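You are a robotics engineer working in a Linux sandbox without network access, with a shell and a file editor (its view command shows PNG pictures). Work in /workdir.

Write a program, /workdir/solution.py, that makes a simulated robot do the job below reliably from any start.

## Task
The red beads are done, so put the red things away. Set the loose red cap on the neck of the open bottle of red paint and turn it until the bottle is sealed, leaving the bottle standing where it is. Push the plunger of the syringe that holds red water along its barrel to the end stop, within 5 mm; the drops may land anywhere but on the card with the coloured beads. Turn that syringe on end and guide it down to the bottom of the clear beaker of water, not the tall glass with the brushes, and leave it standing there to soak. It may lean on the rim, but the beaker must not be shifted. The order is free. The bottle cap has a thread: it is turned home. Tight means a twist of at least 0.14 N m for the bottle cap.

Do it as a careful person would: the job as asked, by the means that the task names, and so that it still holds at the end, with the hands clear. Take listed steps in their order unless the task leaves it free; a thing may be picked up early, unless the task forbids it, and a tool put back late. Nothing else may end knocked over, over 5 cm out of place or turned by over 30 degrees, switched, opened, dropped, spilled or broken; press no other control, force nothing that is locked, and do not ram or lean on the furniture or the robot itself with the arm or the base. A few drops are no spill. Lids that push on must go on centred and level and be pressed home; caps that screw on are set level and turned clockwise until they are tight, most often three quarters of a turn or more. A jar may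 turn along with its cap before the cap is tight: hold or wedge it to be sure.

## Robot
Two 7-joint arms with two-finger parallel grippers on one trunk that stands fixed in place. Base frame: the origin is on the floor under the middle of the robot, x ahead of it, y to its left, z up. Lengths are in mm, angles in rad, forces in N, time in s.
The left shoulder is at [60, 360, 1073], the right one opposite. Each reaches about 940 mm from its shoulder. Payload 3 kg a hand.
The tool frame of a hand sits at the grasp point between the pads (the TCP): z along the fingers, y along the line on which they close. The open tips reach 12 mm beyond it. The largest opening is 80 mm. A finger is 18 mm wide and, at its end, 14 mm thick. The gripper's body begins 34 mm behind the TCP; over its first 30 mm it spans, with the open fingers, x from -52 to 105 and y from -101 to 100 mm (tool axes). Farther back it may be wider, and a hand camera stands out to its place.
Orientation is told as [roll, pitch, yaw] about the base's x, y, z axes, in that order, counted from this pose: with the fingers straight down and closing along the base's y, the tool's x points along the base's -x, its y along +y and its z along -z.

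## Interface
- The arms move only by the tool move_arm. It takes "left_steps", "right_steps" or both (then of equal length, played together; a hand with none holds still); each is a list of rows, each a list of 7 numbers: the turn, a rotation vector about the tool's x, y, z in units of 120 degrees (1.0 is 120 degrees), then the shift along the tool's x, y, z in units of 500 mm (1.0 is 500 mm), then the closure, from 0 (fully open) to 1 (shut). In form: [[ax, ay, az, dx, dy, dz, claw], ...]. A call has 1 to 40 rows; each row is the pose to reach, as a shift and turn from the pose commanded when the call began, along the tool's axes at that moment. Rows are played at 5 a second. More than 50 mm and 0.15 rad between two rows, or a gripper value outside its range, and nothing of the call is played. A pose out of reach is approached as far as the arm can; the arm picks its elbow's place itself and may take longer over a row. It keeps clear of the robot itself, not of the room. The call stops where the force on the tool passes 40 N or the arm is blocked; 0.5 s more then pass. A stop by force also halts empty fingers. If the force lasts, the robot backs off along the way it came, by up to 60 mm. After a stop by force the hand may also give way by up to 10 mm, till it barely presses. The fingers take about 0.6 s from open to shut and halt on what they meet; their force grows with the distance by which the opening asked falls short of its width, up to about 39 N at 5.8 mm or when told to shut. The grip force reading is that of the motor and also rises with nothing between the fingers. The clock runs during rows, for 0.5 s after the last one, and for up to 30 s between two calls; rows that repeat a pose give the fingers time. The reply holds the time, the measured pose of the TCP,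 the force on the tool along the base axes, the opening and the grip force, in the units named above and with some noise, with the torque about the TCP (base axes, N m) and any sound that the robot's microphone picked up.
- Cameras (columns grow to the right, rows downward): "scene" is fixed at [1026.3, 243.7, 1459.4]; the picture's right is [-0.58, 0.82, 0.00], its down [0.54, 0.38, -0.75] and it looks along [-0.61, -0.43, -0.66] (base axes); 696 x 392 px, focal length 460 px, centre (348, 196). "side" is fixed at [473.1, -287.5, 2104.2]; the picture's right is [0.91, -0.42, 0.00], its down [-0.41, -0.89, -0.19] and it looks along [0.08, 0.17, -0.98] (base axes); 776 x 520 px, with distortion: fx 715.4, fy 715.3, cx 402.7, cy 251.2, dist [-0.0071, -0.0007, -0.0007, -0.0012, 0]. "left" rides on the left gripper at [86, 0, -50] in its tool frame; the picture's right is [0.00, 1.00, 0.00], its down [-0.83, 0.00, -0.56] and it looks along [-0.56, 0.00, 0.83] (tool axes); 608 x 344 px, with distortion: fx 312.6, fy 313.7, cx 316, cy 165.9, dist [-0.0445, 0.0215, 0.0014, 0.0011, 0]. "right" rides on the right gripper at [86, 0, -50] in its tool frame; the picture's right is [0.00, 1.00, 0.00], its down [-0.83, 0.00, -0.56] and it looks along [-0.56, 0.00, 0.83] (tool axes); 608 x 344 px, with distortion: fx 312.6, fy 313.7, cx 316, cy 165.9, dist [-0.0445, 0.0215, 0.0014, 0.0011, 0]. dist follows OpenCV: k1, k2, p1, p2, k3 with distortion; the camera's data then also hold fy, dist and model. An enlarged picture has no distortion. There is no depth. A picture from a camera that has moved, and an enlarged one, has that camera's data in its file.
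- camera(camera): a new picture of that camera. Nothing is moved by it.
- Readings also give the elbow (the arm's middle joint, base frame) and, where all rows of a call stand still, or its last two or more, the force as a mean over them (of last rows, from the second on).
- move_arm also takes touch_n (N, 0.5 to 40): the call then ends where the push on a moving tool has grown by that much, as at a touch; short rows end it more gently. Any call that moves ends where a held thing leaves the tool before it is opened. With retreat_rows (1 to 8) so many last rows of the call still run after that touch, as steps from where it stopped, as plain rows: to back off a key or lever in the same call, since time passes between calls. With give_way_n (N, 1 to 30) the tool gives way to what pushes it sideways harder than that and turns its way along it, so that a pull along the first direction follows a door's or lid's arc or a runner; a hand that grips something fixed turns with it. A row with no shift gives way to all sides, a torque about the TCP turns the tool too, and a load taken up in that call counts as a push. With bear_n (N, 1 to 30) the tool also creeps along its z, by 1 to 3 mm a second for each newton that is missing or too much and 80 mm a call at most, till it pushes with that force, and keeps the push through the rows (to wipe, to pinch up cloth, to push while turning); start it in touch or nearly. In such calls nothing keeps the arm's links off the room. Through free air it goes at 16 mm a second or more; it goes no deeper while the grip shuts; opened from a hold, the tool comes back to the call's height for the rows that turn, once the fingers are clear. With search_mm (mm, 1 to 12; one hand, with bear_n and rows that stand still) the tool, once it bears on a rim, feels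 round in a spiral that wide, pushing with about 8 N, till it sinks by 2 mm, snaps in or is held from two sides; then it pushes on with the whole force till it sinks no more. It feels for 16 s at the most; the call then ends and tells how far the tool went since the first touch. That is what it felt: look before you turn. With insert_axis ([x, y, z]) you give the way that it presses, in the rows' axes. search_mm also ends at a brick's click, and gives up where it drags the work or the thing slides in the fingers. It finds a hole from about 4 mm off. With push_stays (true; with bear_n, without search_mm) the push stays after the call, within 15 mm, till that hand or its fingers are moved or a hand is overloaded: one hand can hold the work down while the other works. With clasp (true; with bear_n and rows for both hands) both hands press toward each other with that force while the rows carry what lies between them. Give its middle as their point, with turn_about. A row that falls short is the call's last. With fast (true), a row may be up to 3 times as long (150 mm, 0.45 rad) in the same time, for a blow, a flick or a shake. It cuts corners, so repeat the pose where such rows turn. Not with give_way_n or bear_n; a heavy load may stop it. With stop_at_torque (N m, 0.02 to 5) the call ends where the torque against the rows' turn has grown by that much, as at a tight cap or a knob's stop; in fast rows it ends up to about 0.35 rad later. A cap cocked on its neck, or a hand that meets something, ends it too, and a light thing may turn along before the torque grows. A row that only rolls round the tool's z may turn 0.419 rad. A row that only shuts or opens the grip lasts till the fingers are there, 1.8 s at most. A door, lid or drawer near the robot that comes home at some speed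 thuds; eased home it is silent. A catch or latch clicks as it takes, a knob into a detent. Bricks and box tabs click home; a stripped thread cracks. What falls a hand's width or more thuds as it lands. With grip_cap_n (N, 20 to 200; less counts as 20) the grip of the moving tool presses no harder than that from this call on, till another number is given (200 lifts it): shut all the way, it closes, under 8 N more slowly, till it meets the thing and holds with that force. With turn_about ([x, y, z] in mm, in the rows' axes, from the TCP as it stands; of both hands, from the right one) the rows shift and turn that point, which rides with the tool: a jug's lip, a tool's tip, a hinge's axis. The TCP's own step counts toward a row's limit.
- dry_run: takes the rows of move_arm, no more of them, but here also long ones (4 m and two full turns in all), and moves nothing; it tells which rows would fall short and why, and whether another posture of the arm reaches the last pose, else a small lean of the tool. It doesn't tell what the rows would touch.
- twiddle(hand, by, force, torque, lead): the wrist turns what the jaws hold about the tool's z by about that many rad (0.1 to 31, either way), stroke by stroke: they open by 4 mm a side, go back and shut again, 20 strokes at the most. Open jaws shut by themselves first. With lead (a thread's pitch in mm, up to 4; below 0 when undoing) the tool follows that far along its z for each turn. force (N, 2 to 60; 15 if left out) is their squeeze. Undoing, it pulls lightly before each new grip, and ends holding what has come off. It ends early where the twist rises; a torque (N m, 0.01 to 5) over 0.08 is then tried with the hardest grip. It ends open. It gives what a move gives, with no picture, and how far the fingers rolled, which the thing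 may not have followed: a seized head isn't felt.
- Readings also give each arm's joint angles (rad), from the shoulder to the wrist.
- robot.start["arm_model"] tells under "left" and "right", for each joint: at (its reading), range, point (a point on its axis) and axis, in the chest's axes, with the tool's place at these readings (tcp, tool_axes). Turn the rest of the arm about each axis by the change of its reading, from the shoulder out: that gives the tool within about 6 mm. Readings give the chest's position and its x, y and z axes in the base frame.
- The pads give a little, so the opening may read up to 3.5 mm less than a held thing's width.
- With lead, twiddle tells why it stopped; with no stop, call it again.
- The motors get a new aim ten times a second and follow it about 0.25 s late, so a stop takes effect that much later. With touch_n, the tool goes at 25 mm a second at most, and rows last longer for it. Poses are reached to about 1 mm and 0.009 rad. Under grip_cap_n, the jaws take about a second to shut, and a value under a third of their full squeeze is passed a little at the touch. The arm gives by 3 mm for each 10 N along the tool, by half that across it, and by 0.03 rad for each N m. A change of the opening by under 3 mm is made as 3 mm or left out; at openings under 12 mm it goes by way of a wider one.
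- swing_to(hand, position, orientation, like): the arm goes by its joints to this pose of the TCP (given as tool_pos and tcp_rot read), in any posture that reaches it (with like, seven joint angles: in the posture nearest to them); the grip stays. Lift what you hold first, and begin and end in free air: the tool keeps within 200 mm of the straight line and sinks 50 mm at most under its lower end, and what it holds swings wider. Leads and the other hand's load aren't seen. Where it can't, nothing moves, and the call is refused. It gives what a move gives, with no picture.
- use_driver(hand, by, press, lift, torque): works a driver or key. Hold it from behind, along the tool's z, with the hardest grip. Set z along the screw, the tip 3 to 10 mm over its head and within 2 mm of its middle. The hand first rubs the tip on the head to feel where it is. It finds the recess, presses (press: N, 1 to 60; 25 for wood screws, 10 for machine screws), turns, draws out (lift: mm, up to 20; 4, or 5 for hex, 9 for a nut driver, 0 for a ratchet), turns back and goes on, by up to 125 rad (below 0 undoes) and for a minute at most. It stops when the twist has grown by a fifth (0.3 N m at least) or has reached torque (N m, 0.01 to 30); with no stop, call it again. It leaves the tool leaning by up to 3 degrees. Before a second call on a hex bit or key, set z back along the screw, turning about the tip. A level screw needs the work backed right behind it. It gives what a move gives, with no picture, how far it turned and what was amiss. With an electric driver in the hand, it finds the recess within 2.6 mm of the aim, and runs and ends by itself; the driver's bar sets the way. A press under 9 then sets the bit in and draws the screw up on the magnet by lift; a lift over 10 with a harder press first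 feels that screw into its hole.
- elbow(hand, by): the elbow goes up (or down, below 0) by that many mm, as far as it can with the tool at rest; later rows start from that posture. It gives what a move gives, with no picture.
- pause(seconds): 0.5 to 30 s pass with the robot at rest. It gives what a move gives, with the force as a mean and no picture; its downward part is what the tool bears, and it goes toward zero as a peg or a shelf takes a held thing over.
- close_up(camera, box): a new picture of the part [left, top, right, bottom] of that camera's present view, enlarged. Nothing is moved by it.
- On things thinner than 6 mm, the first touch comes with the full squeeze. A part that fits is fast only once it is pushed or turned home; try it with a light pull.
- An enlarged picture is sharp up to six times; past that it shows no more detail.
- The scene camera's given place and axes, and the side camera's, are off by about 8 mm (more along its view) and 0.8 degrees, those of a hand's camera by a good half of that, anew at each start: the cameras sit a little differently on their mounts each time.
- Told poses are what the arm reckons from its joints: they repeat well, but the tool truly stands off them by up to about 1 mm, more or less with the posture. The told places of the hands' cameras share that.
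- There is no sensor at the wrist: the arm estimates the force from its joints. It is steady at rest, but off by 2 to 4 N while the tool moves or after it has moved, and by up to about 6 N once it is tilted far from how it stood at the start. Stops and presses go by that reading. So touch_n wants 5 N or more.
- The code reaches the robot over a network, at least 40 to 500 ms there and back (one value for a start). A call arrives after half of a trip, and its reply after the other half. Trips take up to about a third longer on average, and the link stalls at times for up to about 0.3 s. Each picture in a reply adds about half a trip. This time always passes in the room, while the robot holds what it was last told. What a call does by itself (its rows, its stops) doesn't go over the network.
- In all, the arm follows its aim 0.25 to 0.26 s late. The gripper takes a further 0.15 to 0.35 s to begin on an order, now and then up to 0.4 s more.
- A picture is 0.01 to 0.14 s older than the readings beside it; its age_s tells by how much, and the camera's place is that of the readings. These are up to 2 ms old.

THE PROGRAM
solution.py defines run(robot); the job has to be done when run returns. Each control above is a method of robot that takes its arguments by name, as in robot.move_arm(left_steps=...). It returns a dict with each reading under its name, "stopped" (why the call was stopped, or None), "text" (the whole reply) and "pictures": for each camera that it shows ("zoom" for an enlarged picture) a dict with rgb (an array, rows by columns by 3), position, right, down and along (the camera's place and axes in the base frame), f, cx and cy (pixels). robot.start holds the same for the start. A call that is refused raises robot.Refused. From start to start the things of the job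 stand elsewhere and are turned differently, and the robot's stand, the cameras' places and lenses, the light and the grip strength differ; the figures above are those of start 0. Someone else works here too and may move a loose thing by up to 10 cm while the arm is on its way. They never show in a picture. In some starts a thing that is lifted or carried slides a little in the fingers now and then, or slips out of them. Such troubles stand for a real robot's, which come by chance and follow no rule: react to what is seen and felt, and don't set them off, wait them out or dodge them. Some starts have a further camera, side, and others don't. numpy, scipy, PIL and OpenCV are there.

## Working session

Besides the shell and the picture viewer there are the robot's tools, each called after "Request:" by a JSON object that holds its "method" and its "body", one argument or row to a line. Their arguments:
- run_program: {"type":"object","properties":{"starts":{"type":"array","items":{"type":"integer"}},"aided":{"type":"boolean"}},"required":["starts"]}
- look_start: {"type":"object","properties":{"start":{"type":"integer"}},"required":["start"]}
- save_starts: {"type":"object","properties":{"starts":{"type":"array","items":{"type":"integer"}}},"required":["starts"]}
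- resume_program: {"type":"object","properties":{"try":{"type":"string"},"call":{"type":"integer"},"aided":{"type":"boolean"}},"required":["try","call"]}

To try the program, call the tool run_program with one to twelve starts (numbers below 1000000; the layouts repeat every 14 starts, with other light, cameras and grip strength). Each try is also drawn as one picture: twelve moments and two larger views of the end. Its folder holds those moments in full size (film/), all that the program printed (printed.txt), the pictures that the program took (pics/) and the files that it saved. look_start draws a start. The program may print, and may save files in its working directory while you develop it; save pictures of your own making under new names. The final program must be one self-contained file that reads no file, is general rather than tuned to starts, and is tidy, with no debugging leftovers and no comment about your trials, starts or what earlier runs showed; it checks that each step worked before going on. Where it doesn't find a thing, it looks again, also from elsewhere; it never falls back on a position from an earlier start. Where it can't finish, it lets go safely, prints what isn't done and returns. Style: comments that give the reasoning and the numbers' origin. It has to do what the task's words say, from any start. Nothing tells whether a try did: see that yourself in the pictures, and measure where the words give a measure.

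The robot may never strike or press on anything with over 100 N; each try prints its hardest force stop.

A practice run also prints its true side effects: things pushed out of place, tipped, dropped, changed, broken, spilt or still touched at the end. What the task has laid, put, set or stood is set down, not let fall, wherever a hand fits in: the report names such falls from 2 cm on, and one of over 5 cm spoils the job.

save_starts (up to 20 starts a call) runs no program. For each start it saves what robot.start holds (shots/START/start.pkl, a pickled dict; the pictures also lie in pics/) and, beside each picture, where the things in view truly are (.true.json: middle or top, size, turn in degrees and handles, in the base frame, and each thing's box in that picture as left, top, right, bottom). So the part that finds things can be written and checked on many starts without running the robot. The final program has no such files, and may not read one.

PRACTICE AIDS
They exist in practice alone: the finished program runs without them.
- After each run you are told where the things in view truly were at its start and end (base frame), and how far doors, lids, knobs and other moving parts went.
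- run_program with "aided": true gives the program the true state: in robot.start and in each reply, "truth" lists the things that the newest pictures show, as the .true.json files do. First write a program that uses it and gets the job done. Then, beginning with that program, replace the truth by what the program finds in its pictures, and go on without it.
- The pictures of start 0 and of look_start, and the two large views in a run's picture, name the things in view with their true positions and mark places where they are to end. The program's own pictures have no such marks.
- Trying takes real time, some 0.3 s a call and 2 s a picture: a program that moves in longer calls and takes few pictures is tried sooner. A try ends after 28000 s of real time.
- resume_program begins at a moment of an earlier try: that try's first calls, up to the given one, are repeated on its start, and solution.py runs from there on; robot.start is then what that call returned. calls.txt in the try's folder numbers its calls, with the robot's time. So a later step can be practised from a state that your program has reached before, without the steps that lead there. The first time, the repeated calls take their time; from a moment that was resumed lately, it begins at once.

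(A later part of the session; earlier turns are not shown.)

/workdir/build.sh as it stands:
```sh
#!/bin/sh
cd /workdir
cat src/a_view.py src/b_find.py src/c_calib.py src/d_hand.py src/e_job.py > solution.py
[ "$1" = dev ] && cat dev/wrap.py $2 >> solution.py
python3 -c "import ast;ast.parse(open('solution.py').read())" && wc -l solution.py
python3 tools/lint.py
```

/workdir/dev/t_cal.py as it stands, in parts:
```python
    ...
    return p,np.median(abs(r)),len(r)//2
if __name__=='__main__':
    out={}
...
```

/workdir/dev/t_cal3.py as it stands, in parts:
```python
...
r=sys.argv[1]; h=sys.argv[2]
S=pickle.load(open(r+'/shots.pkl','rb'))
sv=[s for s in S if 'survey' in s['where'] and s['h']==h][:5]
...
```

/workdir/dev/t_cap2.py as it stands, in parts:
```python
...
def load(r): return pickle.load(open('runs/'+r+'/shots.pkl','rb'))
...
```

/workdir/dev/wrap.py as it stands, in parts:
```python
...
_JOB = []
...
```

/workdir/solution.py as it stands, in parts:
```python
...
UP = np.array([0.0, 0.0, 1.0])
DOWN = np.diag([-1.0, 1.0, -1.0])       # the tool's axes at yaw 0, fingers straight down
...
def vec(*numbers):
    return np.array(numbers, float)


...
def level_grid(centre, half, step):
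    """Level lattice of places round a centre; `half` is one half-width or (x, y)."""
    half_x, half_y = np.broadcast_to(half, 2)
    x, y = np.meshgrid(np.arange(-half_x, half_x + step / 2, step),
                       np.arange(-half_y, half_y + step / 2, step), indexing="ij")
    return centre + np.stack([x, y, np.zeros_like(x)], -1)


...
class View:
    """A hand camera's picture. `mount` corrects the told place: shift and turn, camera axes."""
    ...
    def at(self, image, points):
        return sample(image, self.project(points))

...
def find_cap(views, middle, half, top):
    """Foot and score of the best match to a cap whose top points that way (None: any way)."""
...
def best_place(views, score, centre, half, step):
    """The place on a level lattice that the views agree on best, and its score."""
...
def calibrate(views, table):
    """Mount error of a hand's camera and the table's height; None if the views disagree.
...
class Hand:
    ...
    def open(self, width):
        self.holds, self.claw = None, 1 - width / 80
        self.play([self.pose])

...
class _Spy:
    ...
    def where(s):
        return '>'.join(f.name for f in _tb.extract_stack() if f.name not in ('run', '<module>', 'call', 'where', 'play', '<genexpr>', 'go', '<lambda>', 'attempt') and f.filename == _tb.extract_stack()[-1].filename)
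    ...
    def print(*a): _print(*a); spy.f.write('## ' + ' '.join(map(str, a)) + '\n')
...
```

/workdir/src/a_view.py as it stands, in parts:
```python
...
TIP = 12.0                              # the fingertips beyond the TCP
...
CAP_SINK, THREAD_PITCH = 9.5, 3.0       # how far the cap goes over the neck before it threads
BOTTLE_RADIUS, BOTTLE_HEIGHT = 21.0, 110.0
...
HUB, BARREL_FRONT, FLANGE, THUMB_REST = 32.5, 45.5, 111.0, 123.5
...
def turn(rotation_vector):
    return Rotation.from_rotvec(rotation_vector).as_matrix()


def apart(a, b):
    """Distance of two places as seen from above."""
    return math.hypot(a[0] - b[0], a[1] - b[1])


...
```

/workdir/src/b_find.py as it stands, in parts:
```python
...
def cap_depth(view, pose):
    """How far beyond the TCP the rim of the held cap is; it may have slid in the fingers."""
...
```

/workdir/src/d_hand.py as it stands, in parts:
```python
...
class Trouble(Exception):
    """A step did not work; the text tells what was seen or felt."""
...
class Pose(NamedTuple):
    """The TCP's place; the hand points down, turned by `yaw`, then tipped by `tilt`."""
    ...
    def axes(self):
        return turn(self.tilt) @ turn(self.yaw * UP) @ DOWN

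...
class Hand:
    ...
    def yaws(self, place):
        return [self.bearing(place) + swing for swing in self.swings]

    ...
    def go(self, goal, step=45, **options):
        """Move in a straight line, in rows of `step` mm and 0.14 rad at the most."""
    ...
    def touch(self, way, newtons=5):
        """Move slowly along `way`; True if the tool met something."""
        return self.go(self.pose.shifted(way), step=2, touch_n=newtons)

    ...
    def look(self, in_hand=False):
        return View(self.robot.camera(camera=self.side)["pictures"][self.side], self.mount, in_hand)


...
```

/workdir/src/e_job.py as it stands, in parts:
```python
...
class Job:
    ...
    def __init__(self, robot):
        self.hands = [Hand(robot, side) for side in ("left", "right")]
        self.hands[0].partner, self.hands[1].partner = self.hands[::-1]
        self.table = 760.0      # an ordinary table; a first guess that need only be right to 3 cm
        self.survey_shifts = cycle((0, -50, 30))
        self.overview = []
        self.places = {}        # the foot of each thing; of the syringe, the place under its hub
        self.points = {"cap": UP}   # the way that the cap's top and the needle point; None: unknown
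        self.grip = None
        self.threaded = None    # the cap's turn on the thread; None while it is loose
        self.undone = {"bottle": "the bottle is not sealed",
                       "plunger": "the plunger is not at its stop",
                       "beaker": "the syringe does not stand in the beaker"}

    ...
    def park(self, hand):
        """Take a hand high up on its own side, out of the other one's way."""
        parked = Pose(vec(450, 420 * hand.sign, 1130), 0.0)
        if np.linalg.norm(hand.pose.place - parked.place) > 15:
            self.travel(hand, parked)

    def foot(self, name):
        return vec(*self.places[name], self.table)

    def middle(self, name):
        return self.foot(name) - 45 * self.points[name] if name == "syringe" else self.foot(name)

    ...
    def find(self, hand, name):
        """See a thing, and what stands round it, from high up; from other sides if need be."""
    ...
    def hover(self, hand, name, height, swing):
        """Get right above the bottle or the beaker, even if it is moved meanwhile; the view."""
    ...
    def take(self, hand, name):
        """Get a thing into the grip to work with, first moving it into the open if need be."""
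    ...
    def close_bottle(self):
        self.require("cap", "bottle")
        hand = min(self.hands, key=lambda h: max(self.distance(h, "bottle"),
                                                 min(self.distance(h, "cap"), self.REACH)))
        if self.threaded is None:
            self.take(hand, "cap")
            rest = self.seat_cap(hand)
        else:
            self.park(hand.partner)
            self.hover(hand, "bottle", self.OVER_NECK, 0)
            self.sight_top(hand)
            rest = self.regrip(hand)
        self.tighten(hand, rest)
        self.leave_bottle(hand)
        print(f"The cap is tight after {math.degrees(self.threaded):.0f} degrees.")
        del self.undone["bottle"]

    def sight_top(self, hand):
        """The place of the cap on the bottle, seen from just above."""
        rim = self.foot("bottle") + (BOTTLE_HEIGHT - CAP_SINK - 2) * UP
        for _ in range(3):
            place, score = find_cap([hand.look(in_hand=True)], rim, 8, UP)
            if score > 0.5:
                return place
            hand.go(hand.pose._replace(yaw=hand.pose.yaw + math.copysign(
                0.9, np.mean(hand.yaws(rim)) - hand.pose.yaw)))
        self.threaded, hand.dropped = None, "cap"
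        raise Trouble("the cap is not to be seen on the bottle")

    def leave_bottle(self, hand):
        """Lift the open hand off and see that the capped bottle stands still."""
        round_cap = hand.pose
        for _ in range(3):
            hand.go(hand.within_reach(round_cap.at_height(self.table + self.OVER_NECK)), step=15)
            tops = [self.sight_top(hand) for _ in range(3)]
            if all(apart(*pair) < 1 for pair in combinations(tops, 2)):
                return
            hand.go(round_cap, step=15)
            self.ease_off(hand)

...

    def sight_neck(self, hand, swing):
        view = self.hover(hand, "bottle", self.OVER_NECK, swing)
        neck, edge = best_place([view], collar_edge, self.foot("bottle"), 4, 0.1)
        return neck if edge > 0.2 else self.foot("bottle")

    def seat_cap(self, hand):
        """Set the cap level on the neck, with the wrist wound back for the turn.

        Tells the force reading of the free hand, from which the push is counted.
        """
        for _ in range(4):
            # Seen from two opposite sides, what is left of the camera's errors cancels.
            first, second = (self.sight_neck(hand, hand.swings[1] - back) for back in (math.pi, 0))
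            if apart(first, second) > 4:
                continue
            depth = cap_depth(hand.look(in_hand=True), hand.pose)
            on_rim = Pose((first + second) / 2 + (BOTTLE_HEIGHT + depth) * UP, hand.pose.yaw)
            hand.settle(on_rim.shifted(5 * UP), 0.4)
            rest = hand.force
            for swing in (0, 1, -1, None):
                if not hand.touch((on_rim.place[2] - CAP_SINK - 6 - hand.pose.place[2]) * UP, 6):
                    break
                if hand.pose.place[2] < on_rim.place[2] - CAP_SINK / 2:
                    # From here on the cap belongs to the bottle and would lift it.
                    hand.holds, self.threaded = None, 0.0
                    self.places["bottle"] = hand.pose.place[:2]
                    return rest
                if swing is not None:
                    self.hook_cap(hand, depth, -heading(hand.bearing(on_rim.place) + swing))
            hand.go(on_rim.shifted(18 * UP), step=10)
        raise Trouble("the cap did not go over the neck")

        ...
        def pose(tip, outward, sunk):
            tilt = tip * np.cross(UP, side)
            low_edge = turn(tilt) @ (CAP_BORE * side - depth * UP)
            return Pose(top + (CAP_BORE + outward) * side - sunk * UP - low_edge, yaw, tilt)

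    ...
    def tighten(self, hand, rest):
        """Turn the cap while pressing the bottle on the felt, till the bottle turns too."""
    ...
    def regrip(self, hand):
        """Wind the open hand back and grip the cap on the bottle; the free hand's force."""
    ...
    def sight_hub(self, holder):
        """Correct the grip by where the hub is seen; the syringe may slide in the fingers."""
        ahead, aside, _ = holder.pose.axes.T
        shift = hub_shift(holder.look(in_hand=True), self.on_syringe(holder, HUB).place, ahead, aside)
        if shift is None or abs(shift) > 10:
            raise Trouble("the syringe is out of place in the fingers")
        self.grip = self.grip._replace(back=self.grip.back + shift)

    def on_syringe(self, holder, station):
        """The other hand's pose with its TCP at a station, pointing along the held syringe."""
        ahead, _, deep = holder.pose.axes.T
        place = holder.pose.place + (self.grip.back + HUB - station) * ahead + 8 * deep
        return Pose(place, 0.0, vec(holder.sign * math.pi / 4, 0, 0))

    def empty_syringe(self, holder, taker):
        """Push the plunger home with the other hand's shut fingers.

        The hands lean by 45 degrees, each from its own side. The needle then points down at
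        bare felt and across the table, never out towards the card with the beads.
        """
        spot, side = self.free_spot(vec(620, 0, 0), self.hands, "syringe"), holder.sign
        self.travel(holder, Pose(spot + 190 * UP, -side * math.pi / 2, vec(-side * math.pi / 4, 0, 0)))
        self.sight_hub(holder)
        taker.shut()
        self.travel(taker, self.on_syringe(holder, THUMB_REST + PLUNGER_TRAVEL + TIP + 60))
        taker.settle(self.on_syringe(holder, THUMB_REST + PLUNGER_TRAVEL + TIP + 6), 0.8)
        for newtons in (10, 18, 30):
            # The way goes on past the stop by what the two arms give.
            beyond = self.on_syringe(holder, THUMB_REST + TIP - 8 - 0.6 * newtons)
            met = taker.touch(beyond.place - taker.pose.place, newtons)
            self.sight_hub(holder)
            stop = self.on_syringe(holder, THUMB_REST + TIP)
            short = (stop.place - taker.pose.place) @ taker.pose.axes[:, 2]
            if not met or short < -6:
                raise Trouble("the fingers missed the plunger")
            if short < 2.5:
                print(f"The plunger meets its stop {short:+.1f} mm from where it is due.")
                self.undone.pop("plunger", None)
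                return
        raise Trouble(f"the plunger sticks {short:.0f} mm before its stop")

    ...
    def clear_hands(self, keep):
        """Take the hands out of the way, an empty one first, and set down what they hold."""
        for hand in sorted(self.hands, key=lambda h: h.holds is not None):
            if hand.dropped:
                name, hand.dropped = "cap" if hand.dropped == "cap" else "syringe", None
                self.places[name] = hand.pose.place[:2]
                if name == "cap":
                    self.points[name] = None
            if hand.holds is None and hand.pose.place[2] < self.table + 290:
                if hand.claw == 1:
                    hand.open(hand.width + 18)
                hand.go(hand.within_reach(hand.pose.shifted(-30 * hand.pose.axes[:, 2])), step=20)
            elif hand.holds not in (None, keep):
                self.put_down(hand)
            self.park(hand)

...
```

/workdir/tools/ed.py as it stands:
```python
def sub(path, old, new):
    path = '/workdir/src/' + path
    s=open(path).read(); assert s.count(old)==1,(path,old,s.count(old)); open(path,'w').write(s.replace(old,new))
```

Request:
{"method": "run_program", "body": {
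  "starts": [36,37,42,33,34,41,31,32],
  "aided": true
}}

```text
start 36: the program ran to its end; ended at 125 s after 82 calls; force stops 0; side effects: none; picture: runs/022_start36/film.png
truly, at the start (base frame, mm): bottle of red watercolour middle [701.0, -327.0, 815.0], turned -67.0 degrees; blue-hub syringe plunger middle [700.0, -94.0, 767.0], slid to 30.6 (shut 0.0, open 53.0); blue-hub syringe middle [700.0, -156.0, 765.0], turned 0.0 degrees; lab beaker middle [665.0, 218.0, 807.0], turned -66.0 degrees; bottle cap middle [620.0, -250.0, 768.0], turned -90.0 degrees
truly, at the end (base frame, mm): bottle of red watercolour middle [701.0, -327.0, 815.0], turned -67.0 degrees; blue-hub syringe plunger middle [700.0, -94.0, 767.0], slid to 30.6 (shut 0.0, open 53.0); blue-hub syringe middle [700.0, -156.0, 765.0], turned 0.0 degrees; lab beaker middle [665.0, 218.0, 807.0], turned -66.0 degrees; bottle cap middle [620.0, -250.0, 768.0], turned -90.0 degrees; green-hub syringe middle [819.0, -344.0, 765.0], turned 176.0 degrees; green-hub syringe plunger middle [817.0, -376.0, 766.0], slid to -0.0 (shut 0.0, open 53.0); needle guard middle [853.0, -310.0, 765.0], turned -177.0 degrees; yellow-hub syringe middle [855.0, -349.0, 765.0], turned -177.0 degrees; yellow-hub syringe plunger middle [858.0, -406.0, 767.0], slid to 25.5 (shut 0.0, open 53.0); needle guard middle [822.0, -519.0, 763.0], turned -20.0 degrees; blank scalloped card middle [952.0, -346.0, 761.0], turned 70.0 degrees; sponge middle [880.0, -560.0, 776.0]; spare paper cup middle [1075.0, -305.0, 789.0], turned -70.0 degrees; scalloped card middle [942.0, -15.0, 761.0], turned -115.0 degrees; bowl middle [1025.0, -575.0, 786.0], turned -90.0 degrees
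truly, parts that move: blue-hub syringe plunger slides from 0 (shut) to 53 (open) mm: 30.6 at the start, 30.6 to 30.6 on the way, 30.6 at the end; green-hub syringe plunger slides from 0 (shut) to 53 (open) mm: -0 at the start, -0 to -0 on the way, -0 at the end; yellow-hub syringe plunger slides from 0 (shut) to 53 (open) mm: 25.5 at the start, 25.5 to 25.5 on the way, 25.5 at the end

start 37: the program ran to its end; ended at 131 s after 88 calls; force stops 0; side effects: none; picture: runs/022_start37/film.png
truly, at the start (base frame, mm): bottle of red watercolour middle [640.0, -289.0, 815.0], turned -30.0 degrees; blue-hub syringe plunger middle [650.0, -94.0, 767.0], slid to 30.6 (shut 0.0, open 53.0); blue-hub syringe middle [650.0, -156.0, 765.0], turned 0.0 degrees; lab beaker middle [616.0, 133.0, 807.0], turned -80.0 degrees; bottle cap middle [570.0, -250.0, 768.0], turned -90.0 degrees; green-hub syringe middle [769.0, -344.0, 765.0], turned 176.0 degrees; green-hub syringe plunger middle [767.0, -376.0, 766.0], slid to -0.0 (shut 0.0, open 53.0); needle guard middle [803.0, -310.0, 765.0], turned -177.0 degrees; yellow-hub syringe middle [805.0, -349.0, 765.0], turned -177.0 degrees; yellow-hub syringe plunger middle [808.0, -406.0, 767.0], slid to 25.5 (shut 0.0, open 53.0)
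truly, at the end (base frame, mm): bottle of red watercolour middle [640.0, -289.0, 815.0], turned -30.0 degrees; blue-hub syringe plunger middle [650.0, -94.0, 767.0], slid to 30.6 (shut 0.0, open 53.0); blue-hub syringe middle [650.0, -156.0, 765.0], turned 0.0 degrees; lab beaker middle [616.0, 133.0, 807.0], turned -80.0 degrees; bottle cap middle [570.0, -250.0, 768.0], turned -90.0 degrees; green-hub syringe middle [769.0, -344.0, 765.0], turned 176.0 degrees; green-hub syringe plunger middle [767.0, -376.0, 766.0], slid to -0.0 (shut 0.0, open 53.0); needle guard middle [803.0, -310.0, 765.0], turned -177.0 degrees; yellow-hub syringe middle [805.0, -349.0, 765.0], turned -177.0 degrees; yellow-hub syringe plunger middle [808.0, -406.0, 767.0], slid to 25.5 (shut 0.0, open 53.0); blank scalloped card middle [902.0, -346.0, 761.0], turned 70.0 degrees; sponge middle [830.0, -560.0, 776.0]; scalloped card middle [892.0, -15.0, 761.0], turned -115.0 degrees; spare paper cup middle [1025.0, -305.0, 789.0], turned -70.0 degrees
truly, parts that move: blue-hub syringe plunger slides from 0 (shut) to 53 (open) mm: 30.6 at the start, 30.6 to 30.6 on the way, 30.6 at the end; green-hub syringe plunger slides from 0 (shut) to 53 (open) mm: -0 at the start, -0 to -0 on the way, -0 at the end; yellow-hub syringe plunger slides from 0 (shut) to 53 (open) mm: 25.5 at the start, 25.5 to 25.5 on the way, 25.5 at the end

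start 42: the program ran to its end; ended at 116 s after 82 calls; force stops 0; side effects: none; picture: runs/022_start42/film.png
truly, at the start (base frame, mm): bottle of red watercolour middle [626.0, -417.0, 815.0], turned 133.0 degrees; blue-hub syringe plunger middle [750.0, -44.0, 767.0], slid to 30.6 (shut 0.0, open 53.0); blue-hub syringe middle [750.0, -106.0, 765.0], turned 0.0 degrees; lab beaker middle [688.0, 85.0, 807.0], turned 160.0 degrees; bottle cap middle [670.0, -200.0, 768.0], turned -90.0 degrees; green-hub syringe plunger middle [867.0, -326.0, 766.0], slid to -0.0 (shut 0.0, open 53.0); green-hub syringe middle [869.0, -294.0, 765.0], turned 176.0 degrees
truly, at the end (base frame, mm): bottle of red watercolour middle [626.0, -417.0, 815.0], turned 133.0 degrees; blue-hub syringe plunger middle [750.0, -44.0, 767.0], slid to 30.6 (shut 0.0, open 53.0); blue-hub syringe middle [750.0, -106.0, 765.0], turned 0.0 degrees; lab beaker middle [688.0, 85.0, 807.0], turned 160.0 degrees; bottle cap middle [670.0, -200.0, 768.0], turned -90.0 degrees; needle guard middle [872.0, -469.0, 763.0], turned -20.0 degrees; green-hub syringe plunger middle [867.0, -326.0, 766.0], slid to -0.0 (shut 0.0, open 53.0); green-hub syringe middle [869.0, -294.0, 765.0], turned 176.0 degrees; yellow-hub syringe plunger middle [908.0, -356.0, 767.0], slid to 25.5 (shut 0.0, open 53.0); yellow-hub syringe middle [905.0, -299.0, 765.0], turned -177.0 degrees; sponge middle [930.0, -510.0, 776.0]; needle guard middle [903.0, -260.0, 765.0], turned -177.0 degrees; blank scalloped card middle [1002.0, -296.0, 761.0], turned 70.0 degrees
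truly, parts that move: blue-hub syringe plunger slides from 0 (shut) to 53 (open) mm: 30.6 at the start, 30.6 to 30.6 on the way, 30.6 at the end; green-hub syringe plunger slides from 0 (shut) to 53 (open) mm: -0 at the start, -0 to -0 on the way, -0 at the end; yellow-hub syringe plunger slides from 0 (shut) to 53 (open) mm: 25.5 at the start, 25.5 to 25.5 on the way, 25.5 at the end

start 33: the program ran to its end; ended at 141 s after 88 calls; force stops 0; side effects: none; picture: runs/022_start33/film.png
truly, at the start (base frame, mm): bottle of red watercolour middle [724.0, -438.0, 815.0], turned 120.0 degrees; blue-hub syringe plunger middle [700.0, -44.0, 767.0], slid to 30.6 (shut 0.0, open 53.0); blue-hub syringe middle [700.0, -106.0, 765.0], turned 0.0 degrees; lab beaker middle [563.0, 18.0, 807.0], turned 94.0 degrees; bottle cap middle [620.0, -200.0, 768.0], turned -90.0 degrees; green-hub syringe plunger middle [817.0, -326.0, 766.0], slid to -0.0 (shut 0.0, open 53.0); green-hub syringe middle [819.0, -294.0, 765.0], turned 176.0 degrees; needle guard middle [822.0, -469.0, 763.0], turned -20.0 degrees; yellow-hub syringe plunger middle [858.0, -356.0, 767.0], slid to 25.5 (shut 0.0, open 53.0); yellow-hub syringe middle [855.0, -299.0, 765.0], turned -177.0 degrees; needle guard middle [853.0, -260.0, 765.0], turned -177.0 degrees
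truly, at the end (base frame, mm): bottle of red watercolour middle [724.0, -438.0, 815.0], turned 120.0 degrees; blue-hub syringe plunger middle [700.0, -44.0, 767.0], slid to 30.6 (shut 0.0, open 53.0); blue-hub syringe middle [700.0, -106.0, 765.0], turned 0.0 degrees; lab beaker middle [563.0, 18.0, 807.0], turned 94.0 degrees; needle guard middle [822.0, -469.0, 763.0], turned -20.0 degrees; green-hub syringe plunger middle [817.0, -326.0, 766.0], slid to -0.0 (shut 0.0, open 53.0); green-hub syringe middle [819.0, -294.0, 765.0], turned 176.0 degrees; yellow-hub syringe plunger middle [858.0, -356.0, 767.0], slid to 25.5 (shut 0.0, open 53.0); sponge middle [880.0, -510.0, 776.0]; yellow-hub syringe middle [855.0, -299.0, 765.0], turned -177.0 degrees; needle guard middle [853.0, -260.0, 765.0], turned -177.0 degrees; bottle cap middle [620.0, -200.0, 768.0], turned -90.0 degrees; blank scalloped card middle [952.0, -296.0, 761.0], turned 70.0 degrees
truly, parts that move: blue-hub syringe plunger slides from 0 (shut) to 53 (open) mm: 30.6 at the start, 30.6 to 30.6 on the way, 30.6 at the end; green-hub syringe plunger slides from 0 (shut) to 53 (open) mm: -0 at the start, -0 to -0 on the way, -0 at the end; yellow-hub syringe plunger slides from 0 (shut) to 53 (open) mm: 25.5 at the start, 25.5 to 25.5 on the way, 25.5 at the end

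start 34: the program ran to its end; ended at 137 s after 88 calls; force stops 0; side effects: none; picture: runs/022_start34/film.png
truly, at the start (base frame, mm): bottle of red watercolour middle [785.0, -408.0, 815.0], turned -171.0 degrees; blue-hub syringe plunger middle [750.0, -44.0, 767.0], slid to 30.6 (shut 0.0, open 53.0); blue-hub syringe middle [750.0, -106.0, 765.0], turned 0.0 degrees; lab beaker middle [798.0, 225.0, 807.0], turned 148.0 degrees; bottle cap middle [670.0, -200.0, 768.0], turned -90.0 degrees
truly, at the end (base frame, mm): bottle of red watercolour middle [785.0, -408.0, 815.0], turned -171.0 degrees; blue-hub syringe plunger middle [750.0, -44.0, 767.0], slid to 30.6 (shut 0.0, open 53.0); blue-hub syringe middle [750.0, -106.0, 765.0], turned 0.0 degrees; lab beaker middle [798.0, 225.0, 807.0], turned 148.0 degrees; needle guard middle [872.0, -469.0, 763.0], turned -20.0 degrees; green-hub syringe plunger middle [867.0, -326.0, 766.0], slid to -0.0 (shut 0.0, open 53.0); green-hub syringe middle [869.0, -294.0, 765.0], turned 176.0 degrees; yellow-hub syringe plunger middle [908.0, -356.0, 767.0], slid to 25.5 (shut 0.0, open 53.0); yellow-hub syringe middle [905.0, -299.0, 765.0], turned -177.0 degrees; sponge middle [930.0, -510.0, 776.0]; needle guard middle [903.0, -260.0, 765.0], turned -177.0 degrees; bottle cap middle [670.0, -200.0, 768.0], turned -90.0 degrees; blank scalloped card middle [1002.0, -296.0, 761.0], turned 70.0 degrees; bowl middle [1075.0, -525.0, 786.0], turned -90.0 degrees; spare paper cup middle [1125.0, -255.0, 789.0], turned -70.0 degrees
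truly, parts that move: blue-hub syringe plunger slides from 0 (shut) to 53 (open) mm: 30.6 at the start, 30.6 to 30.6 on the way, 30.6 at the end; green-hub syringe plunger slides from 0 (shut) to 53 (open) mm: -0 at the start, -0 to -0 on the way, -0 at the end; yellow-hub syringe plunger slides from 0 (shut) to 53 (open) mm: 25.5 at the start, 25.5 to 25.5 on the way, 25.5 at the end

start 41: the program ran to its end; ended at 140 s after 88 calls; force stops 0; side effects: none; picture: runs/022_start41/film.png
truly, at the start (base frame, mm): bottle of red watercolour middle [744.0, 23.0, 815.0], turned 41.0 degrees; blue-hub syringe plunger middle [650.0, -44.0, 767.0], slid to 30.6 (shut 0.0, open 53.0); blue-hub syringe middle [650.0, -106.0, 765.0], turned 0.0 degrees; lab beaker middle [570.0, 130.0, 807.0], turned 26.0 degrees; bottle cap middle [570.0, -200.0, 768.0], turned -90.0 degrees; innermost cup of the lying stack middle [915.0, 217.0, 790.0], turned -148.0 degrees; stacked paper cup middle [918.0, 213.0, 789.0], turned 40.0 degrees; stacked paper cup middle [921.0, 208.0, 788.0], turned 19.0 degrees; stacked paper cup middle [924.0, 204.0, 787.0], turned -155.0 degrees; cocktail stick middle [879.0, 401.0, 761.0], turned 10.0 degrees; stacked paper cup middle [927.0, 199.0, 787.0], turned -140.0 degrees
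truly, at the end (base frame, mm): bottle of red watercolour middle [744.0, 23.0, 815.0], turned 41.0 degrees; blue-hub syringe plunger middle [650.0, -44.0, 767.0], slid to 30.6 (shut 0.0, open 53.0); blue-hub syringe middle [650.0, -106.0, 765.0], turned 0.0 degrees; lab beaker middle [570.0, 130.0, 807.0], turned 26.0 degrees; scalloped card middle [892.0, 35.0, 761.0], turned -115.0 degrees; stacked paper cup middle [933.0, 190.0, 785.0], turned 34.0 degrees; stacked paper cup middle [930.0, 195.0, 786.0], turned 66.0 degrees; stacked paper cup middle [927.0, 199.0, 787.0], turned -140.0 degrees; stacked paper cup middle [924.0, 204.0, 787.0], turned -155.0 degrees; stacked paper cup middle [921.0, 208.0, 788.0], turned 19.0 degrees; stacked paper cup middle [918.0, 213.0, 789.0], turned 40.0 degrees; innermost cup of the lying stack middle [915.0, 217.0, 790.0], turned -148.0 degrees; bottle cap middle [570.0, -200.0, 768.0], turned -90.0 degrees; needle guard middle [803.0, -260.0, 765.0], turned -177.0 degrees; green-hub syringe middle [769.0, -294.0, 765.0], turned 176.0 degrees; yellow-hub syringe middle [805.0, -299.0, 765.0], turned -177.0 degrees
truly, parts that move: blue-hub syringe plunger slides from 0 (shut) to 53 (open) mm: 30.6 at the start, 30.6 to 30.6 on the way, 30.6 at the end; green-hub syringe plunger slides from 0 (shut) to 53 (open) mm: -0 at the start, -0 to -0 on the way, -0 at the end; yellow-hub syringe plunger slides from 0 (shut) to 53 (open) mm: 25.5 at the start, 25.5 to 25.5 on the way, 25.5 at the end

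start 31: the program ran to its end; ended at 138 s after 88 calls; force stops 0; side effects: none; picture: runs/022_start31/film.png
truly, at the start (base frame, mm): bottle of red watercolour middle [550.0, -338.0, 815.0], turned -95.0 degrees; blue-hub syringe plunger middle [650.0, -44.0, 767.0], slid to 30.6 (shut 0.0, open 53.0); blue-hub syringe middle [650.0, -106.0, 765.0], turned 0.0 degrees; lab beaker middle [637.0, 237.0, 807.0], turned -156.0 degrees; bottle cap middle [570.0, -200.0, 768.0], turned -90.0 degrees
truly, at the end (base frame, mm): bottle of red watercolour middle [550.0, -338.0, 815.0], turned -95.0 degrees; blue-hub syringe plunger middle [650.0, -44.0, 767.0], slid to 30.6 (shut 0.0, open 53.0); blue-hub syringe middle [650.0, -106.0, 765.0], turned 0.0 degrees; lab beaker middle [637.0, 237.0, 807.0], turned -156.0 degrees; bottle cap middle [570.0, -200.0, 768.0], turned -90.0 degrees; green-hub syringe plunger middle [767.0, -326.0, 766.0], slid to -0.0 (shut 0.0, open 53.0); green-hub syringe middle [769.0, -294.0, 765.0], turned 176.0 degrees; yellow-hub syringe middle [805.0, -299.0, 765.0], turned -177.0 degrees; yellow-hub syringe plunger middle [808.0, -356.0, 767.0], slid to 25.5 (shut 0.0, open 53.0); needle guard middle [772.0, -469.0, 763.0], turned -20.0 degrees; needle guard middle [803.0, -260.0, 765.0], turned -177.0 degrees; sponge middle [830.0, -510.0, 776.0]; blank scalloped card middle [902.0, -296.0, 761.0], turned 70.0 degrees
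truly, parts that move: blue-hub syringe plunger slides from 0 (shut) to 53 (open) mm: 30.6 at the start, 30.6 to 30.6 on the way, 30.6 at the end; green-hub syringe plunger slides from 0 (shut) to 53 (open) mm: -0 at the start, -0 to -0 on the way, -0 at the end; yellow-hub syringe plunger slides from 0 (shut) to 53 (open) mm: 25.5 at the start, 25.5 to 25.5 on the way, 25.5 at the end

start 32: the program ran to its end; ended at 121 s after 88 calls; force stops 0; side effects: none; picture: runs/022_start32/film.png
truly, at the start (base frame, mm): bottle of red watercolour middle [790.0, -318.0, 815.0], turned 109.0 degrees; blue-hub syringe plunger middle [750.0, 6.0, 767.0], slid to 30.6 (shut 0.0, open 53.0); blue-hub syringe middle [750.0, -56.0, 765.0], turned 0.0 degrees; lab beaker middle [772.0, 360.0, 807.0], turned -81.0 degrees; bottle cap middle [670.0, -150.0, 768.0], turned -90.0 degrees
truly, at the end (base frame, mm): bottle of red watercolour middle [790.0, -318.0, 815.0], turned 109.0 degrees; blue-hub syringe plunger middle [750.0, 6.0, 767.0], slid to 30.6 (shut 0.0, open 53.0); blue-hub syringe middle [750.0, -56.0, 765.0], turned 0.0 degrees; lab beaker middle [772.0, 360.0, 807.0], turned -81.0 degrees; green-hub syringe plunger middle [867.0, -276.0, 766.0], slid to -0.0 (shut 0.0, open 53.0); green-hub syringe middle [869.0, -244.0, 765.0], turned 176.0 degrees; yellow-hub syringe plunger middle [908.0, -306.0, 767.0], slid to 25.5 (shut 0.0, open 53.0); yellow-hub syringe middle [905.0, -249.0, 765.0], turned -177.0 degrees; needle guard middle [872.0, -419.0, 763.0], turned -20.0 degrees; needle guard middle [903.0, -210.0, 765.0], turned -177.0 degrees; sponge middle [930.0, -460.0, 776.0]; bottle cap middle [670.0, -150.0, 768.0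], turned -90.0 degrees; blank scalloped card middle [1002.0, -246.0, 761.0], turned 70.0 degrees; bowl middle [1075.0, -475.0, 786.0], turned -90.0 degrees; spare paper cup middle [1125.0, -205.0, 789.0], turned -70.0 degrees; cup of pink water middle [1215.0, -235.0, 789.0], turned 98.0 degrees
truly, parts that move: blue-hub syringe plunger slides from 0 (shut) to 53 (open) mm: 30.6 at the start, 30.6 to 30.6 on the way, 30.6 at the end; green-hub syringe plunger slides from 0 (shut) to 53 (open) mm: -0 at the start, -0 to -0 on the way, -0 at the end; yellow-hub syringe plunger slides from 0 (shut) to 53 (open) mm: 25.5 at the start, 25.5 to 25.5 on the way, 25.5 at the end
```

```bash
cd /workdir && cat > dev/t_cal4.py <<'EOF'
import pickle, sys, numpy as np
sys.path.insert(0,'/workdir')
from solution import *
def offset(sa, sb, mount, level, half=None):
    """camera's lateral error in tool axes from a roll pair"""
    a,b=View(sa['pic'],mount),View(sb['pic'],mount)
    h=sa['pos'][2]-level
    step=max(0.5,h/200); n=int(min(h*0.55,60)/step)
    g=level_grid(vec(*sa['pos'][:2],level),n*step,step)
    M=[]
    for v in (a,b):
        l=v.at(v.light,g); l=np.where(np.isfinite(l),l,np.nanmean(l))
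        M.append(np.clip(cv2.GaussianBlur(l,(0,0),0.8)-cv2.GaussianBlur(l,(0,0),4),-.05,.05))
    r=int(7/step)
    fit=cv2.matchTemplate(M[1],M[0][r:-r,r:-r],cv2.TM_CCOEFF_NORMED)
    u,v=np.unravel_index(fit.argmax(),fit.shape)
    if not(0<min(u,v) and max(u,v)<2*r): return vec(9,9),0
    low, high = fit[[u - 1, u], [v, v - 1]], fit[[u + 1, u], [v, v + 1]]
    sh=(vec(u,v)-r+(low-high)/(2*(low+high-2*fit[u,v])))*step   # b - a
    A=Rotation.from_euler('xyz',sa['rot']).as_matrix()@DOWN; B=Rotation.from_euler('xyz',sb['rot']).as_matrix()@DOWN
    return np.linalg.solve((B-A)[:2,:2],sh),fit.max()
def report(S,h,m,l):
    o=[]
    for tag in ('roll1060','roll920','low100','low50'):
        ss=[s for s in S if s.get('tag')==tag and s['h']==h]
        if ss:
            e,q=offset(ss[0],ss[-1],m,l); o.append(f"{tag[-4:]} {e.round(1)} q{q:.2f}")
    return ' '.join(o)
if __name__=='__main__':
  for r in sys.argv[1:]:
    S=pickle.load(open(r+'/shots.pkl','rb'))
    for h in ('left','right'):
        sv=[s for s in S if 'survey' in s['where'] and s['h']==h][:5]
        m,l=calibrate([View(s['pic'],np.zeros(6)) for s in sv],760.)
        print(r[9:],h[0],round(l,1),report(S,h,m,l))
    ss=[s for s in S if s.get('tag')=='roll920' and s['h']=='right']
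    if r==sys.argv[1]: print([s['q'] for s in ss])
EOF
./build.sh >/dev/null; python3 dev/t_cal4.py runs/022*
```

```text
start31 l 760.8 1060 [9. 9.] q0.00 l920 [-0.3  0.9] q0.09 w100 [-0.6  1.2] q0.77 ow50 [-0.3  1.1] q0.75
start31 r 760.4 1060 [-0.4  0.2] q0.69 l920 [-0.3  0.3] q0.71 w100 [-0.4  0.1] q0.91 ow50 [-0.3  0.2] q0.93
[[-0.122, 0.291, 0.339, 2.121, -0.147, 0.754, -1.19], [0.072, 0.278, 0.141, 2.126, -0.054, 0.742, 0.248], [0.267, 0.276, -0.056, 2.126, 0.01, 0.744, 1.705]]
start32 l 760.9 1060 [-0.1  0. ] q0.80 l920 [-0.  -0.2] q0.82 w100 [ 0.1 -0.2] q0.92 ow50 [-0.2 -0.3] q0.92
start32 r 760.1 1060 [-0.5 -0.5] q0.48 l920 [-0.3 -0.3] q0.75 w100 [-0.4 -0.4] q0.68 ow50 [-0.5 -0.3] q0.67
start33 l 759.5 1060 [ 0.2 -0.2] q0.93 l920 [-0.2 -0.2] q0.94 w100 [-0.8 -0.1] q0.90 ow50 [-0.9 -0.1] q0.89
start33 r 760.1 1060 [-0.9  0.2] q0.68 l920 [-0.2  0.1] q0.60 w100 [-0.5 -0.2] q0.93 ow50 [-0.4 -0.3] q0.92
start34 l 760.0 1060 [0.1 0.2] q0.73 l920 [ 0.2 -0.3] q0.68 w100 [ 0.1 -0.2] q0.70 ow50 [ 0.1 -0.2] q0.70
start34 r 760.0 1060 [-0.2  0.3] q0.63 l920 [-0.3  0.1] q0.68 w100 [-0.  -0.1] q0.88 ow50 [ 0.2 -0. ] q0.88
start36 l 759.1 1060 [ 0.1 -0.1] q0.37 l920 [0.3 0.3] q0.38 w100 [-0.2 -0.2] q0.81 ow50 [-0.8  0.6] q0.80
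start36 r 759.9 1060 [-0.5  0. ] q0.70 l920 [-0.3  0.9] q0.62 w100 [-0.3  1. ] q0.83 ow50 [0.2 1.3] q0.80
start37 l 760.8 1060 [-0.3  0.6] q0.90 l920 [-0.4  0.8] q0.96 w100 [-0.3  0.8] q0.90 ow50 [-0.8  0.9] q0.87
start37 r 760.8 1060 [0.5 0.6] q0.51 l920 [0.6 1.8] q0.35 w100 [0.2 2.1] q0.61 ow50 [0.1 2.5] q0.57
start41 l 761.1 1060 [0.5 0.4] q0.86 l920 [0.1 0.5] q0.96 w100 [-0.1  0.7] q0.92 ow50 [-0.6  0.7] q0.93
start41 r 760.3 1060 [-0.4  0.3] q0.67 l920 [-0.7  0.8] q0.73 w100 [-0.8  0.2] q0.93 ow50 [-0.7  0.8] q0.93
start42 l 759.9 1060 [-0.5  0. ] q0.84 l920 [-0.5 -0. ] q0.77 w100 [-0.4  0.1] q0.71 ow50 [-0.9  0.1] q0.72
start42 r 759.6 1060 [-0.1  0.4] q0.55 l920 [-0.1  0.8] q0.72 w100 [0.4 0.6] q0.94 ow50 [0.6 0.6] q0.93
```

```bash
cd /workdir && cat > dev/t_top.py <<'EOF'
import pickle, sys, numpy as np
sys.path.insert(0,'/workdir')
from solution import *
for r in sys.argv[1:]:
    S=pickle.load(open(r+'/shots.pkl','rb'))
    ss=[s for s in S if 'sight_top' in s['where']][:1] or [s for s in S if 'sight_neck' in s['where'] and s['where'].endswith('hover>look')][:2]
    for s in ss:
        b=vec(*s['T']['bot'][:2],s['table'])
        v=View(s['pic'],s['mount']); vi=View(s['pic'],s['mount'],True)
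        p,sc=best_place([v],bottle_score,b,20,2.5); p,sc=best_place([v],bottle_score,p,3,.5)
        n,e=best_place([v],collar_edge,p,4,.1)
        c,cs=find_cap([vi],b+98.5*UP,8,UP); c2,cs2=find_cap([v],b+98.5*UP,8,UP)
        print(r[5:],s['where'][-20:],'bottle',(p-b)[:2].round(1),round(sc,2),'collar',(n-b)[:2].round(1),round(e,2),'top',(c-b)[:2].round(1),round(cs,2),round(cs2,2))
EOF
python3 dev/t_top.py runs/022* runs/021_start3[1-5] runs/021_start3[7-9] runs/021_start4*
```

```text
022_start31 ight_neck>hover>look bottle [ 1.5 -0.5] 0.88 collar [ 0.7 -0.6] 0.26 top [-2.5 -1.8] 0.26 0.22
022_start31 ight_neck>hover>look bottle [1.5 0. ] 0.99 collar [ 0.9 -0.7] 0.4 top [4. 1.] 0.45 0.0
022_start32 ight_neck>hover>look bottle [0. 0.] 0.91 collar [-0.1 -0.3] 0.26 top [-7.5 -0.5] 0.23 0.19
022_start32 ight_neck>hover>look bottle [-0.5  1. ] 0.99 collar [-0.8  0.6] 0.4 top [2.1 1.9] 0.46 0.46
022_start33 ight_neck>hover>look bottle [ 1.  -0.5] 0.98 collar [ 0.8 -0.8] 0.34 top [-2.7 -0.9] 0.36 0.17
022_start33 ight_neck>hover>look bottle [0.5 0.5] 0.98 collar [0.8 0.4] 0.4 top [4.  1.1] 0.44 0.0
022_start34 ight_neck>hover>look bottle [0. 0.] 0.99 collar [ 0.2 -0.5] 0.34 top [-3.5 -0.9] 0.3 0.0
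022_start34 ight_neck>hover>look bottle [0.5 0.5] 0.99 collar [ 0.5 -0.1] 0.4 top [4. 1.] 0.44 0.0
022_start36 ight_neck>hover>look bottle [-0.5 -1. ] 0.95 collar [-0.8 -1.2] 0.32 top [-7.6 -5.5] 0.28 0.0
022_start36 ight_neck>hover>look bottle [ 0. -2.] 1.0 collar [ 0.1 -2.5] 0.4 top [ 3.2 -0.9] 0.44 0.0
022_start37 ight_neck>hover>look bottle [-1.  0.] 0.94 collar [-1.4  1.2] 0.29 top [-5.  -0.1] 0.29 0.0
022_start37 ight_neck>hover>look bottle [ 1.5 -2. ] 1.0 collar [ 1.1 -2.3] 0.4 top [ 4.5 -0.6] 0.49 0.0
022_start41 ight_neck>hover>look bottle [0.  1.5] 0.86 collar [0.  1.2] 0.23 top [-2.3 -1.3] 0.26 0.25
022_start41 ight_neck>hover>look bottle [0.5 0. ] 0.99 collar [ 0.4 -0.3] 0.4 top [2.4 2.1] 0.49 0.49
022_start42 ight_neck>hover>look bottle [-0.5  0.5] 0.96 collar [-0.9 -0.1] 0.34 top [-5.  -0.2] 0.33 0.13
022_start42 ight_neck>hover>look bottle [ 0.5 -1. ] 0.99 collar [ 1.1 -0.9] 0.4 top [4.2 0.4] 0.44 0.0
021_start31 ottle>sight_top>look bottle [ 1.5 -0.5] 0.9 collar [ 1.4 -0.1] 0.22 top [0.3 1.2] 1.0 0.48
021_start32 ottle>sight_top>look bottle [0. 1.] 0.91 collar [0.  1.4] 0.24 top [-1.   2.4] 1.0 1.0
021_start33 ottle>sight_top>look bottle [0.  0.5] 0.9 collar [-0.2  1.5] 0.26 top [-1.1  3.4] 1.0 0.0
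021_start34 ottle>sight_top>look bottle [0.5 1. ] 0.94 collar [0.4 1. ] 0.28 top [-0.7  3. ] 1.0 0.0
021_start35 ottle>sight_top>look bottle [1.5 1. ] 0.95 collar [1.7 1.2] 0.27 top [3.1 1.5] 0.97 0.93
021_start37 ottle>sight_top>look bottle [0. 1.] 0.95 collar [0.3 1.6] 0.26 top [-0.9  2.2] 1.0 0.0
021_start38 ottle>sight_top>look bottle [0.5 0. ] 0.94 collar [0.5 0.4] 0.25 top [-0.5  1.3] 1.0 0.74
021_start39 ottle>sight_top>look bottle [ 1.  -0.5] 0.9 collar [1.1 0. ] 0.24 top [0.2 1.6] 0.97 0.0
021_start40 ottle>sight_top>look bottle [0.5 1. ] 0.92 collar [0.2 1.1] 0.25 top [-0.5  2.2] 1.0 1.0
021_start41 ottle>sight_top>look bottle [0.  0.5] 0.93 collar [0.1 0.7] 0.23 top [1.3 0.3] 0.99 0.96
021_start42 ottle>sight_top>look bottle [0.5 1.5] 0.9 collar [0.3 1.5] 0.26 top [-0.5  3.1] 1.0 0.0
```

```bash
cd /workdir && grep -c "sight_top [lr] " runs/0[12]*/log.txt | grep -v ":0"; python3 dev/t_top.py runs/01[89]* runs/020* 2>&1 | grep sight_top; tools/lg runs/021_start35 | grep -n -i -B6 -A6 "force" | cut -c1-220 | head -50
```

```text
113-113 tighten>stroke>press r [561.8,-5.2,869.1] [0.0,-0.002,1.719] F[-0.4,-4.5,31.3] Tz0.2 w26.9 bot(562,-3,815,152,0) cap(562,-3,867,-47,0)
114-114 tighten>stroke>label>look cam right
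115-115 tighten>stroke>press r [561.5,-5.0,869.1] [0.0,0.0,1.52] F[-1.2,-4.3,35.4] Tz0.29 w26.9 cap(562,-3,866,-59,0)
116-116 tighten>stroke>label>look cam right
117-117 tighten>stroke>press r [561.1,-4.7,869.0] [0.0,0.002,1.318] F[-0.8,-4.6,33.3] Tz0.25 w26.9 cap(562,-3,866,-70,0)
118-118 tighten>stroke>label>look cam right
119:119 tighten>stroke>press r [561.2,-4.1,869.0] [0.0,0.002,1.122] F[-0.8,-0.4,5.1] Tz0.31 w27.3 stopped in row 2 (right hand): the force on the tool passed its limit at 40 N (the readings are from after the stop); the 
120-120 tighten>stroke>label>look cam right
121-121 tighten>stroke>press r [561.2,-4.2,869.0] [0.0,0.0,1.121] F[-1.3,-0.7,8.2] Tz0.31 w26.9 stops so far: 1,the hardest at 40 N
122-122 tighten>stroke>press r [561.5,-3.9,869.0] [0.0,0.002,1.121] F[-2.9,-1.9,14.3] Tz0.32 w26.9 stops so far: 1,the hardest at 40 N cap(563,-2,866,-81,0)
123-123 tighten>stroke>press r [561.9,-3.4,869.0] [0.0,0.0,1.121] F[-2.5,-2.6,19.5] Tz0.34 w26.9 stops so far: 1,the hardest at 40 N bot(562,-2,815,152,1) cap(563,-1,866,-81,1)
124-124 tighten>stroke>press r [562.2,-2.9,869.0] [-0.002,-0.003,1.121] F[-3.0,-3.0,27.6] Tz0.34 w26.9 stops so far: 1,the hardest at 40 N bot(563,-2,815,152,1)
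125-125 tighten>stroke>press r [562.2,-3.2,869.0] [-0.002,-0.007,1.122] F[-3.3,-3.0,28.9] Tz0.35 w26.9 stops so far: 1,the hardest at 40 N
```

```bash
cd /workdir && cp -r src old/src_021 && PYTHONPATH=tools python3 - <<'EOF'
from ed import sub
sub('e_job.py','''        if self.threaded is None:
            self.take(hand, "cap")
            rest = self.seat_cap(hand)
        else:
            self.park(hand.partner)
            self.hover(hand, "bottle", self.OVER_NECK, 0)
            self.sight_top(hand)
            rest = self.regrip(hand)
        self.tighten(hand, rest)
''','''        # The bottle comes first, since it trims the camera for gripping the cap in its middle.
        self.find(hand, "bottle")
        self.sight_neck(hand)
        if self.sight_top(hand) is None:
            self.take(hand, "cap")
            rest = self.seat_cap(hand)
        else:
            rest = self.regrip(hand)
        self.tighten(hand, rest)
''')
sub('e_job.py','''        """The place of the cap on the bottle, seen from just above."""
        rim = self.foot("bottle") + (BOTTLE_HEIGHT - CAP_SINK - 2) * UP
        for _ in range(3):
            place, score = find_cap([hand.look(in_hand=True)], rim, 8, UP)
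            if score > 0.5:
                return place
            hand.go(hand.pose._replace(yaw=hand.pose.yaw + math.copysign(
                0.9, np.mean(hand.yaws(rim)) - hand.pose.yaw)))
        self.threaded, hand.dropped = None, "cap"
        raise Trouble("the cap is not to be seen on the bottle")
''','''        """The place of the cap on the bottle, seen from just above; None if the bottle is open."""
        rim = self.foot("bottle") + (BOTTLE_HEIGHT - CAP_SINK - 2) * UP
        place, score = find_cap([hand.look(in_hand=True)], rim, 8, UP)
        return place if score > 0.7 else None       # the bare red collar scores up to 0.5
''')
sub('e_job.py','''            tops = [self.sight_top(hand) for _ in range(3)]
''','''            tops = [self.sight_top(hand) for _ in range(3)]
            if any(top is None for top in tops):
                raise Trouble("the cap is not to be seen on the bottle")
''')
sub('e_job.py','''    def sight_neck(self, hand, swing):
        view = self.hover(hand, "bottle", self.OVER_NECK, swing)
        neck, edge = best_place([view], collar_edge, self.foot("bottle"), 4, 0.1)
        return neck if edge > 0.2 else self.foot("bottle")

    def seat_cap(self, hand):
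        """Set the cap level on the neck, with the wrist wound back for the turn.

        Tells the force reading of the free hand, from which the push is counted.
        """
        for _ in range(4):
            # Seen from two opposite sides, what is left of the camera's errors cancels.
            first, second = (self.sight_neck(hand, hand.swings[1] - back) for back in (math.pi, 0))
            if apart(first, second) > 4:
                continue
            depth = cap_depth(hand.look(in_hand=True), hand.pose)
            on_rim = Pose((first + second) / 2 + (BOTTLE_HEIGHT + depth) * UP, hand.pose.yaw)
''','''    def sight_neck(self, hand):
        """Fix the bottle's place by its neck, and end above it with the wrist wound back.

        This close, the calibration leaves the camera an error of up to 3 mm. Seen from two
        opposite sides it changes its sign, so it cancels, and the mount is trimmed by it.
        """
        for _ in range(4):
            necks = []
            for back in (math.pi, 0):
                view = self.hover(hand, "bottle", self.OVER_NECK, hand.swings[1] - back)
                neck, edge = best_place([view], collar_edge, self.foot("bottle"), 4, 0.1)
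                necks.append(neck if edge > 0.15 else self.foot("bottle"))
            error = (necks[1] - necks[0]) / 2
            if np.linalg.norm(error) < 4.5:
                hand.mount = hand.mount - vec(*(error @ view.axes), 0, 0, 0)
                self.places["bottle"] = (necks[1] - error)[:2]
                return
        raise Trouble("the bottle does not stand still")

    def seat_cap(self, hand):
        """Set the cap level on the neck, with the wrist wound back for the turn.

        Tells the force reading of the free hand, from which the push is counted.
        """
        for _ in range(4):
            self.sight_neck(hand)
            depth = cap_depth(hand.look(in_hand=True), hand.pose)
            on_rim = Pose(self.foot("bottle") + (BOTTLE_HEIGHT + depth) * UP, hand.pose.yaw)
''')
sub('e_job.py','''                    hand.holds, self.threaded = None, 0.0
''','''                    hand.holds, self.points["cap"], self.threaded = None, None, 0.0
''')
sub('e_job.py','''        self.threaded = None    # the cap's turn on the thread; None while it is loose
''','''        self.threaded = 0.0     # the cap's turn on the thread
''')
sub('e_job.py','''        for newtons in (10, 18, 30):
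            # The way goes on past the stop by what the two arms give.
            beyond = self.on_syringe(holder, THUMB_REST + TIP - 8 - 0.6 * newtons)
            met = taker.touch(beyond.place - taker.pose.place, newtons)
            self.sight_hub(holder)
            stop = self.on_syringe(holder, THUMB_REST + TIP)
            short = (stop.place - taker.pose.place) @ taker.pose.axes[:, 2]
            if not met or short < -6:
                raise Trouble("the fingers missed the plunger")
            if short < 2.5:
''','''        short = math.inf
        for newtons in (10, 15, 20, 27):
            # The way goes on past the stop by what the two arms give.
            beyond = self.on_syringe(holder, THUMB_REST + TIP - 8 - 0.8 * newtons)
            met = taker.touch(beyond.place - taker.pose.place, newtons)
            self.sight_hub(holder)
            stop = self.on_syringe(holder, THUMB_REST + TIP)
            before, short = short, (stop.place - taker.pose.place) @ taker.pose.axes[:, 2]
            if not met or short < -7:
                raise Trouble("the fingers missed the plunger")
            # The two arms and the camera together can be 4 mm off. So a little more than
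            # is due also counts as the stop, once a harder push gains nothing.
            if short < 2.5 or before - 1.5 < short < 6:
''')
sub('e_job.py','''                if hand.claw == 1:
''','''                if hand.claw == 1 and hand.width > 4:
''')
EOF
grep -n "threaded" src/e_job.py
```

```text
44:        self.threaded = 0.0     # the cap's turn on the thread
340:        print(f"The cap is tight after {math.degrees(self.threaded):.0f} degrees.")
407:                    hand.holds, self.points["cap"], self.threaded = None, None, 0.0
442:                if self.threaded < 2.5:
450:        place = self.foot("bottle") + (self.SEATED - THREAD_PITCH * self.threaded / math.tau) * UP
502:                    self.threaded += rolled - turned
```

```bash
cd /workdir && cat > dev/x_drop.py <<'EOF'
_BOT = {0:(626,-417),1:(556,-128),2:(789,-104),3:(550,-338),4:(790,-318),5:(724,-438),6:(785,-408),7:(563,-3),8:(701,-327),9:(640,-289),10:(837,-151),11:(598,-390),12:(660,-435),13:(744,23)}
# layout: (what is held, which call while it is held, share of the call)
_SCN = {0: ('cap', 2, .3), 1: ('cap', 1, .6), 2: ('cap', 4, .5), 3: ('syringe', 2, .4), 4: ('flange', 2, .6), 5: ('cap', 2, .7), 6: ('cap', 5, .1),
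        7: ('syringe', 1, .7), 11: ('flange', 4, .3), 12: ('cap', 2, .15), 13: ('cap', 2, .5), 10: ('cap', 2, .85)}
_run0 = _run
def _run(robot):
    st = {'n': 0, 'done': False}
    real = robot.r.move_arm
    class R:
        def __getattr__(s, k): return getattr(inner, k)
        def move_arm(s, **kw):
            b = robot.T.get('bot')
            if b and not st['done']:
                st.setdefault('lay', min(_BOT, key=lambda k: math.hypot(_BOT[k][0] - b[0], _BOT[k][1] - b[1])))
                what, n, share = _SCN.get(st['lay'], (None, 0, 0))
                for h in _JOB[0].hands:
                    rows = kw.get(h.side + '_steps')
                    if rows and what and h.holds == what:
                        st['n'] += 1
                        if st['n'] == n:
                            st['done'] = True
                            rows = [list(r) for r in rows][:30]
                            k = int(len(rows) * share)
                            rows = rows[:k + 1] + [rows[k][:6] + [0.45] for _ in range(4)] + rows[k + 1:] + [rows[-1]] * 4
                            kw[h.side + '_steps'] = rows
                            print('DROP', what, robot.where())
            return real(**kw)
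    inner = robot.r; robot.r = R()
    _run0(robot)
EOF
./build.sh dev dev/x_drop.py
```

```text
1358 solution.py
undefined set() set() unused set() long [210, 218, 232, 336, 573, 719, 867, 888, 1054, 1138, 1158, 1176]
```

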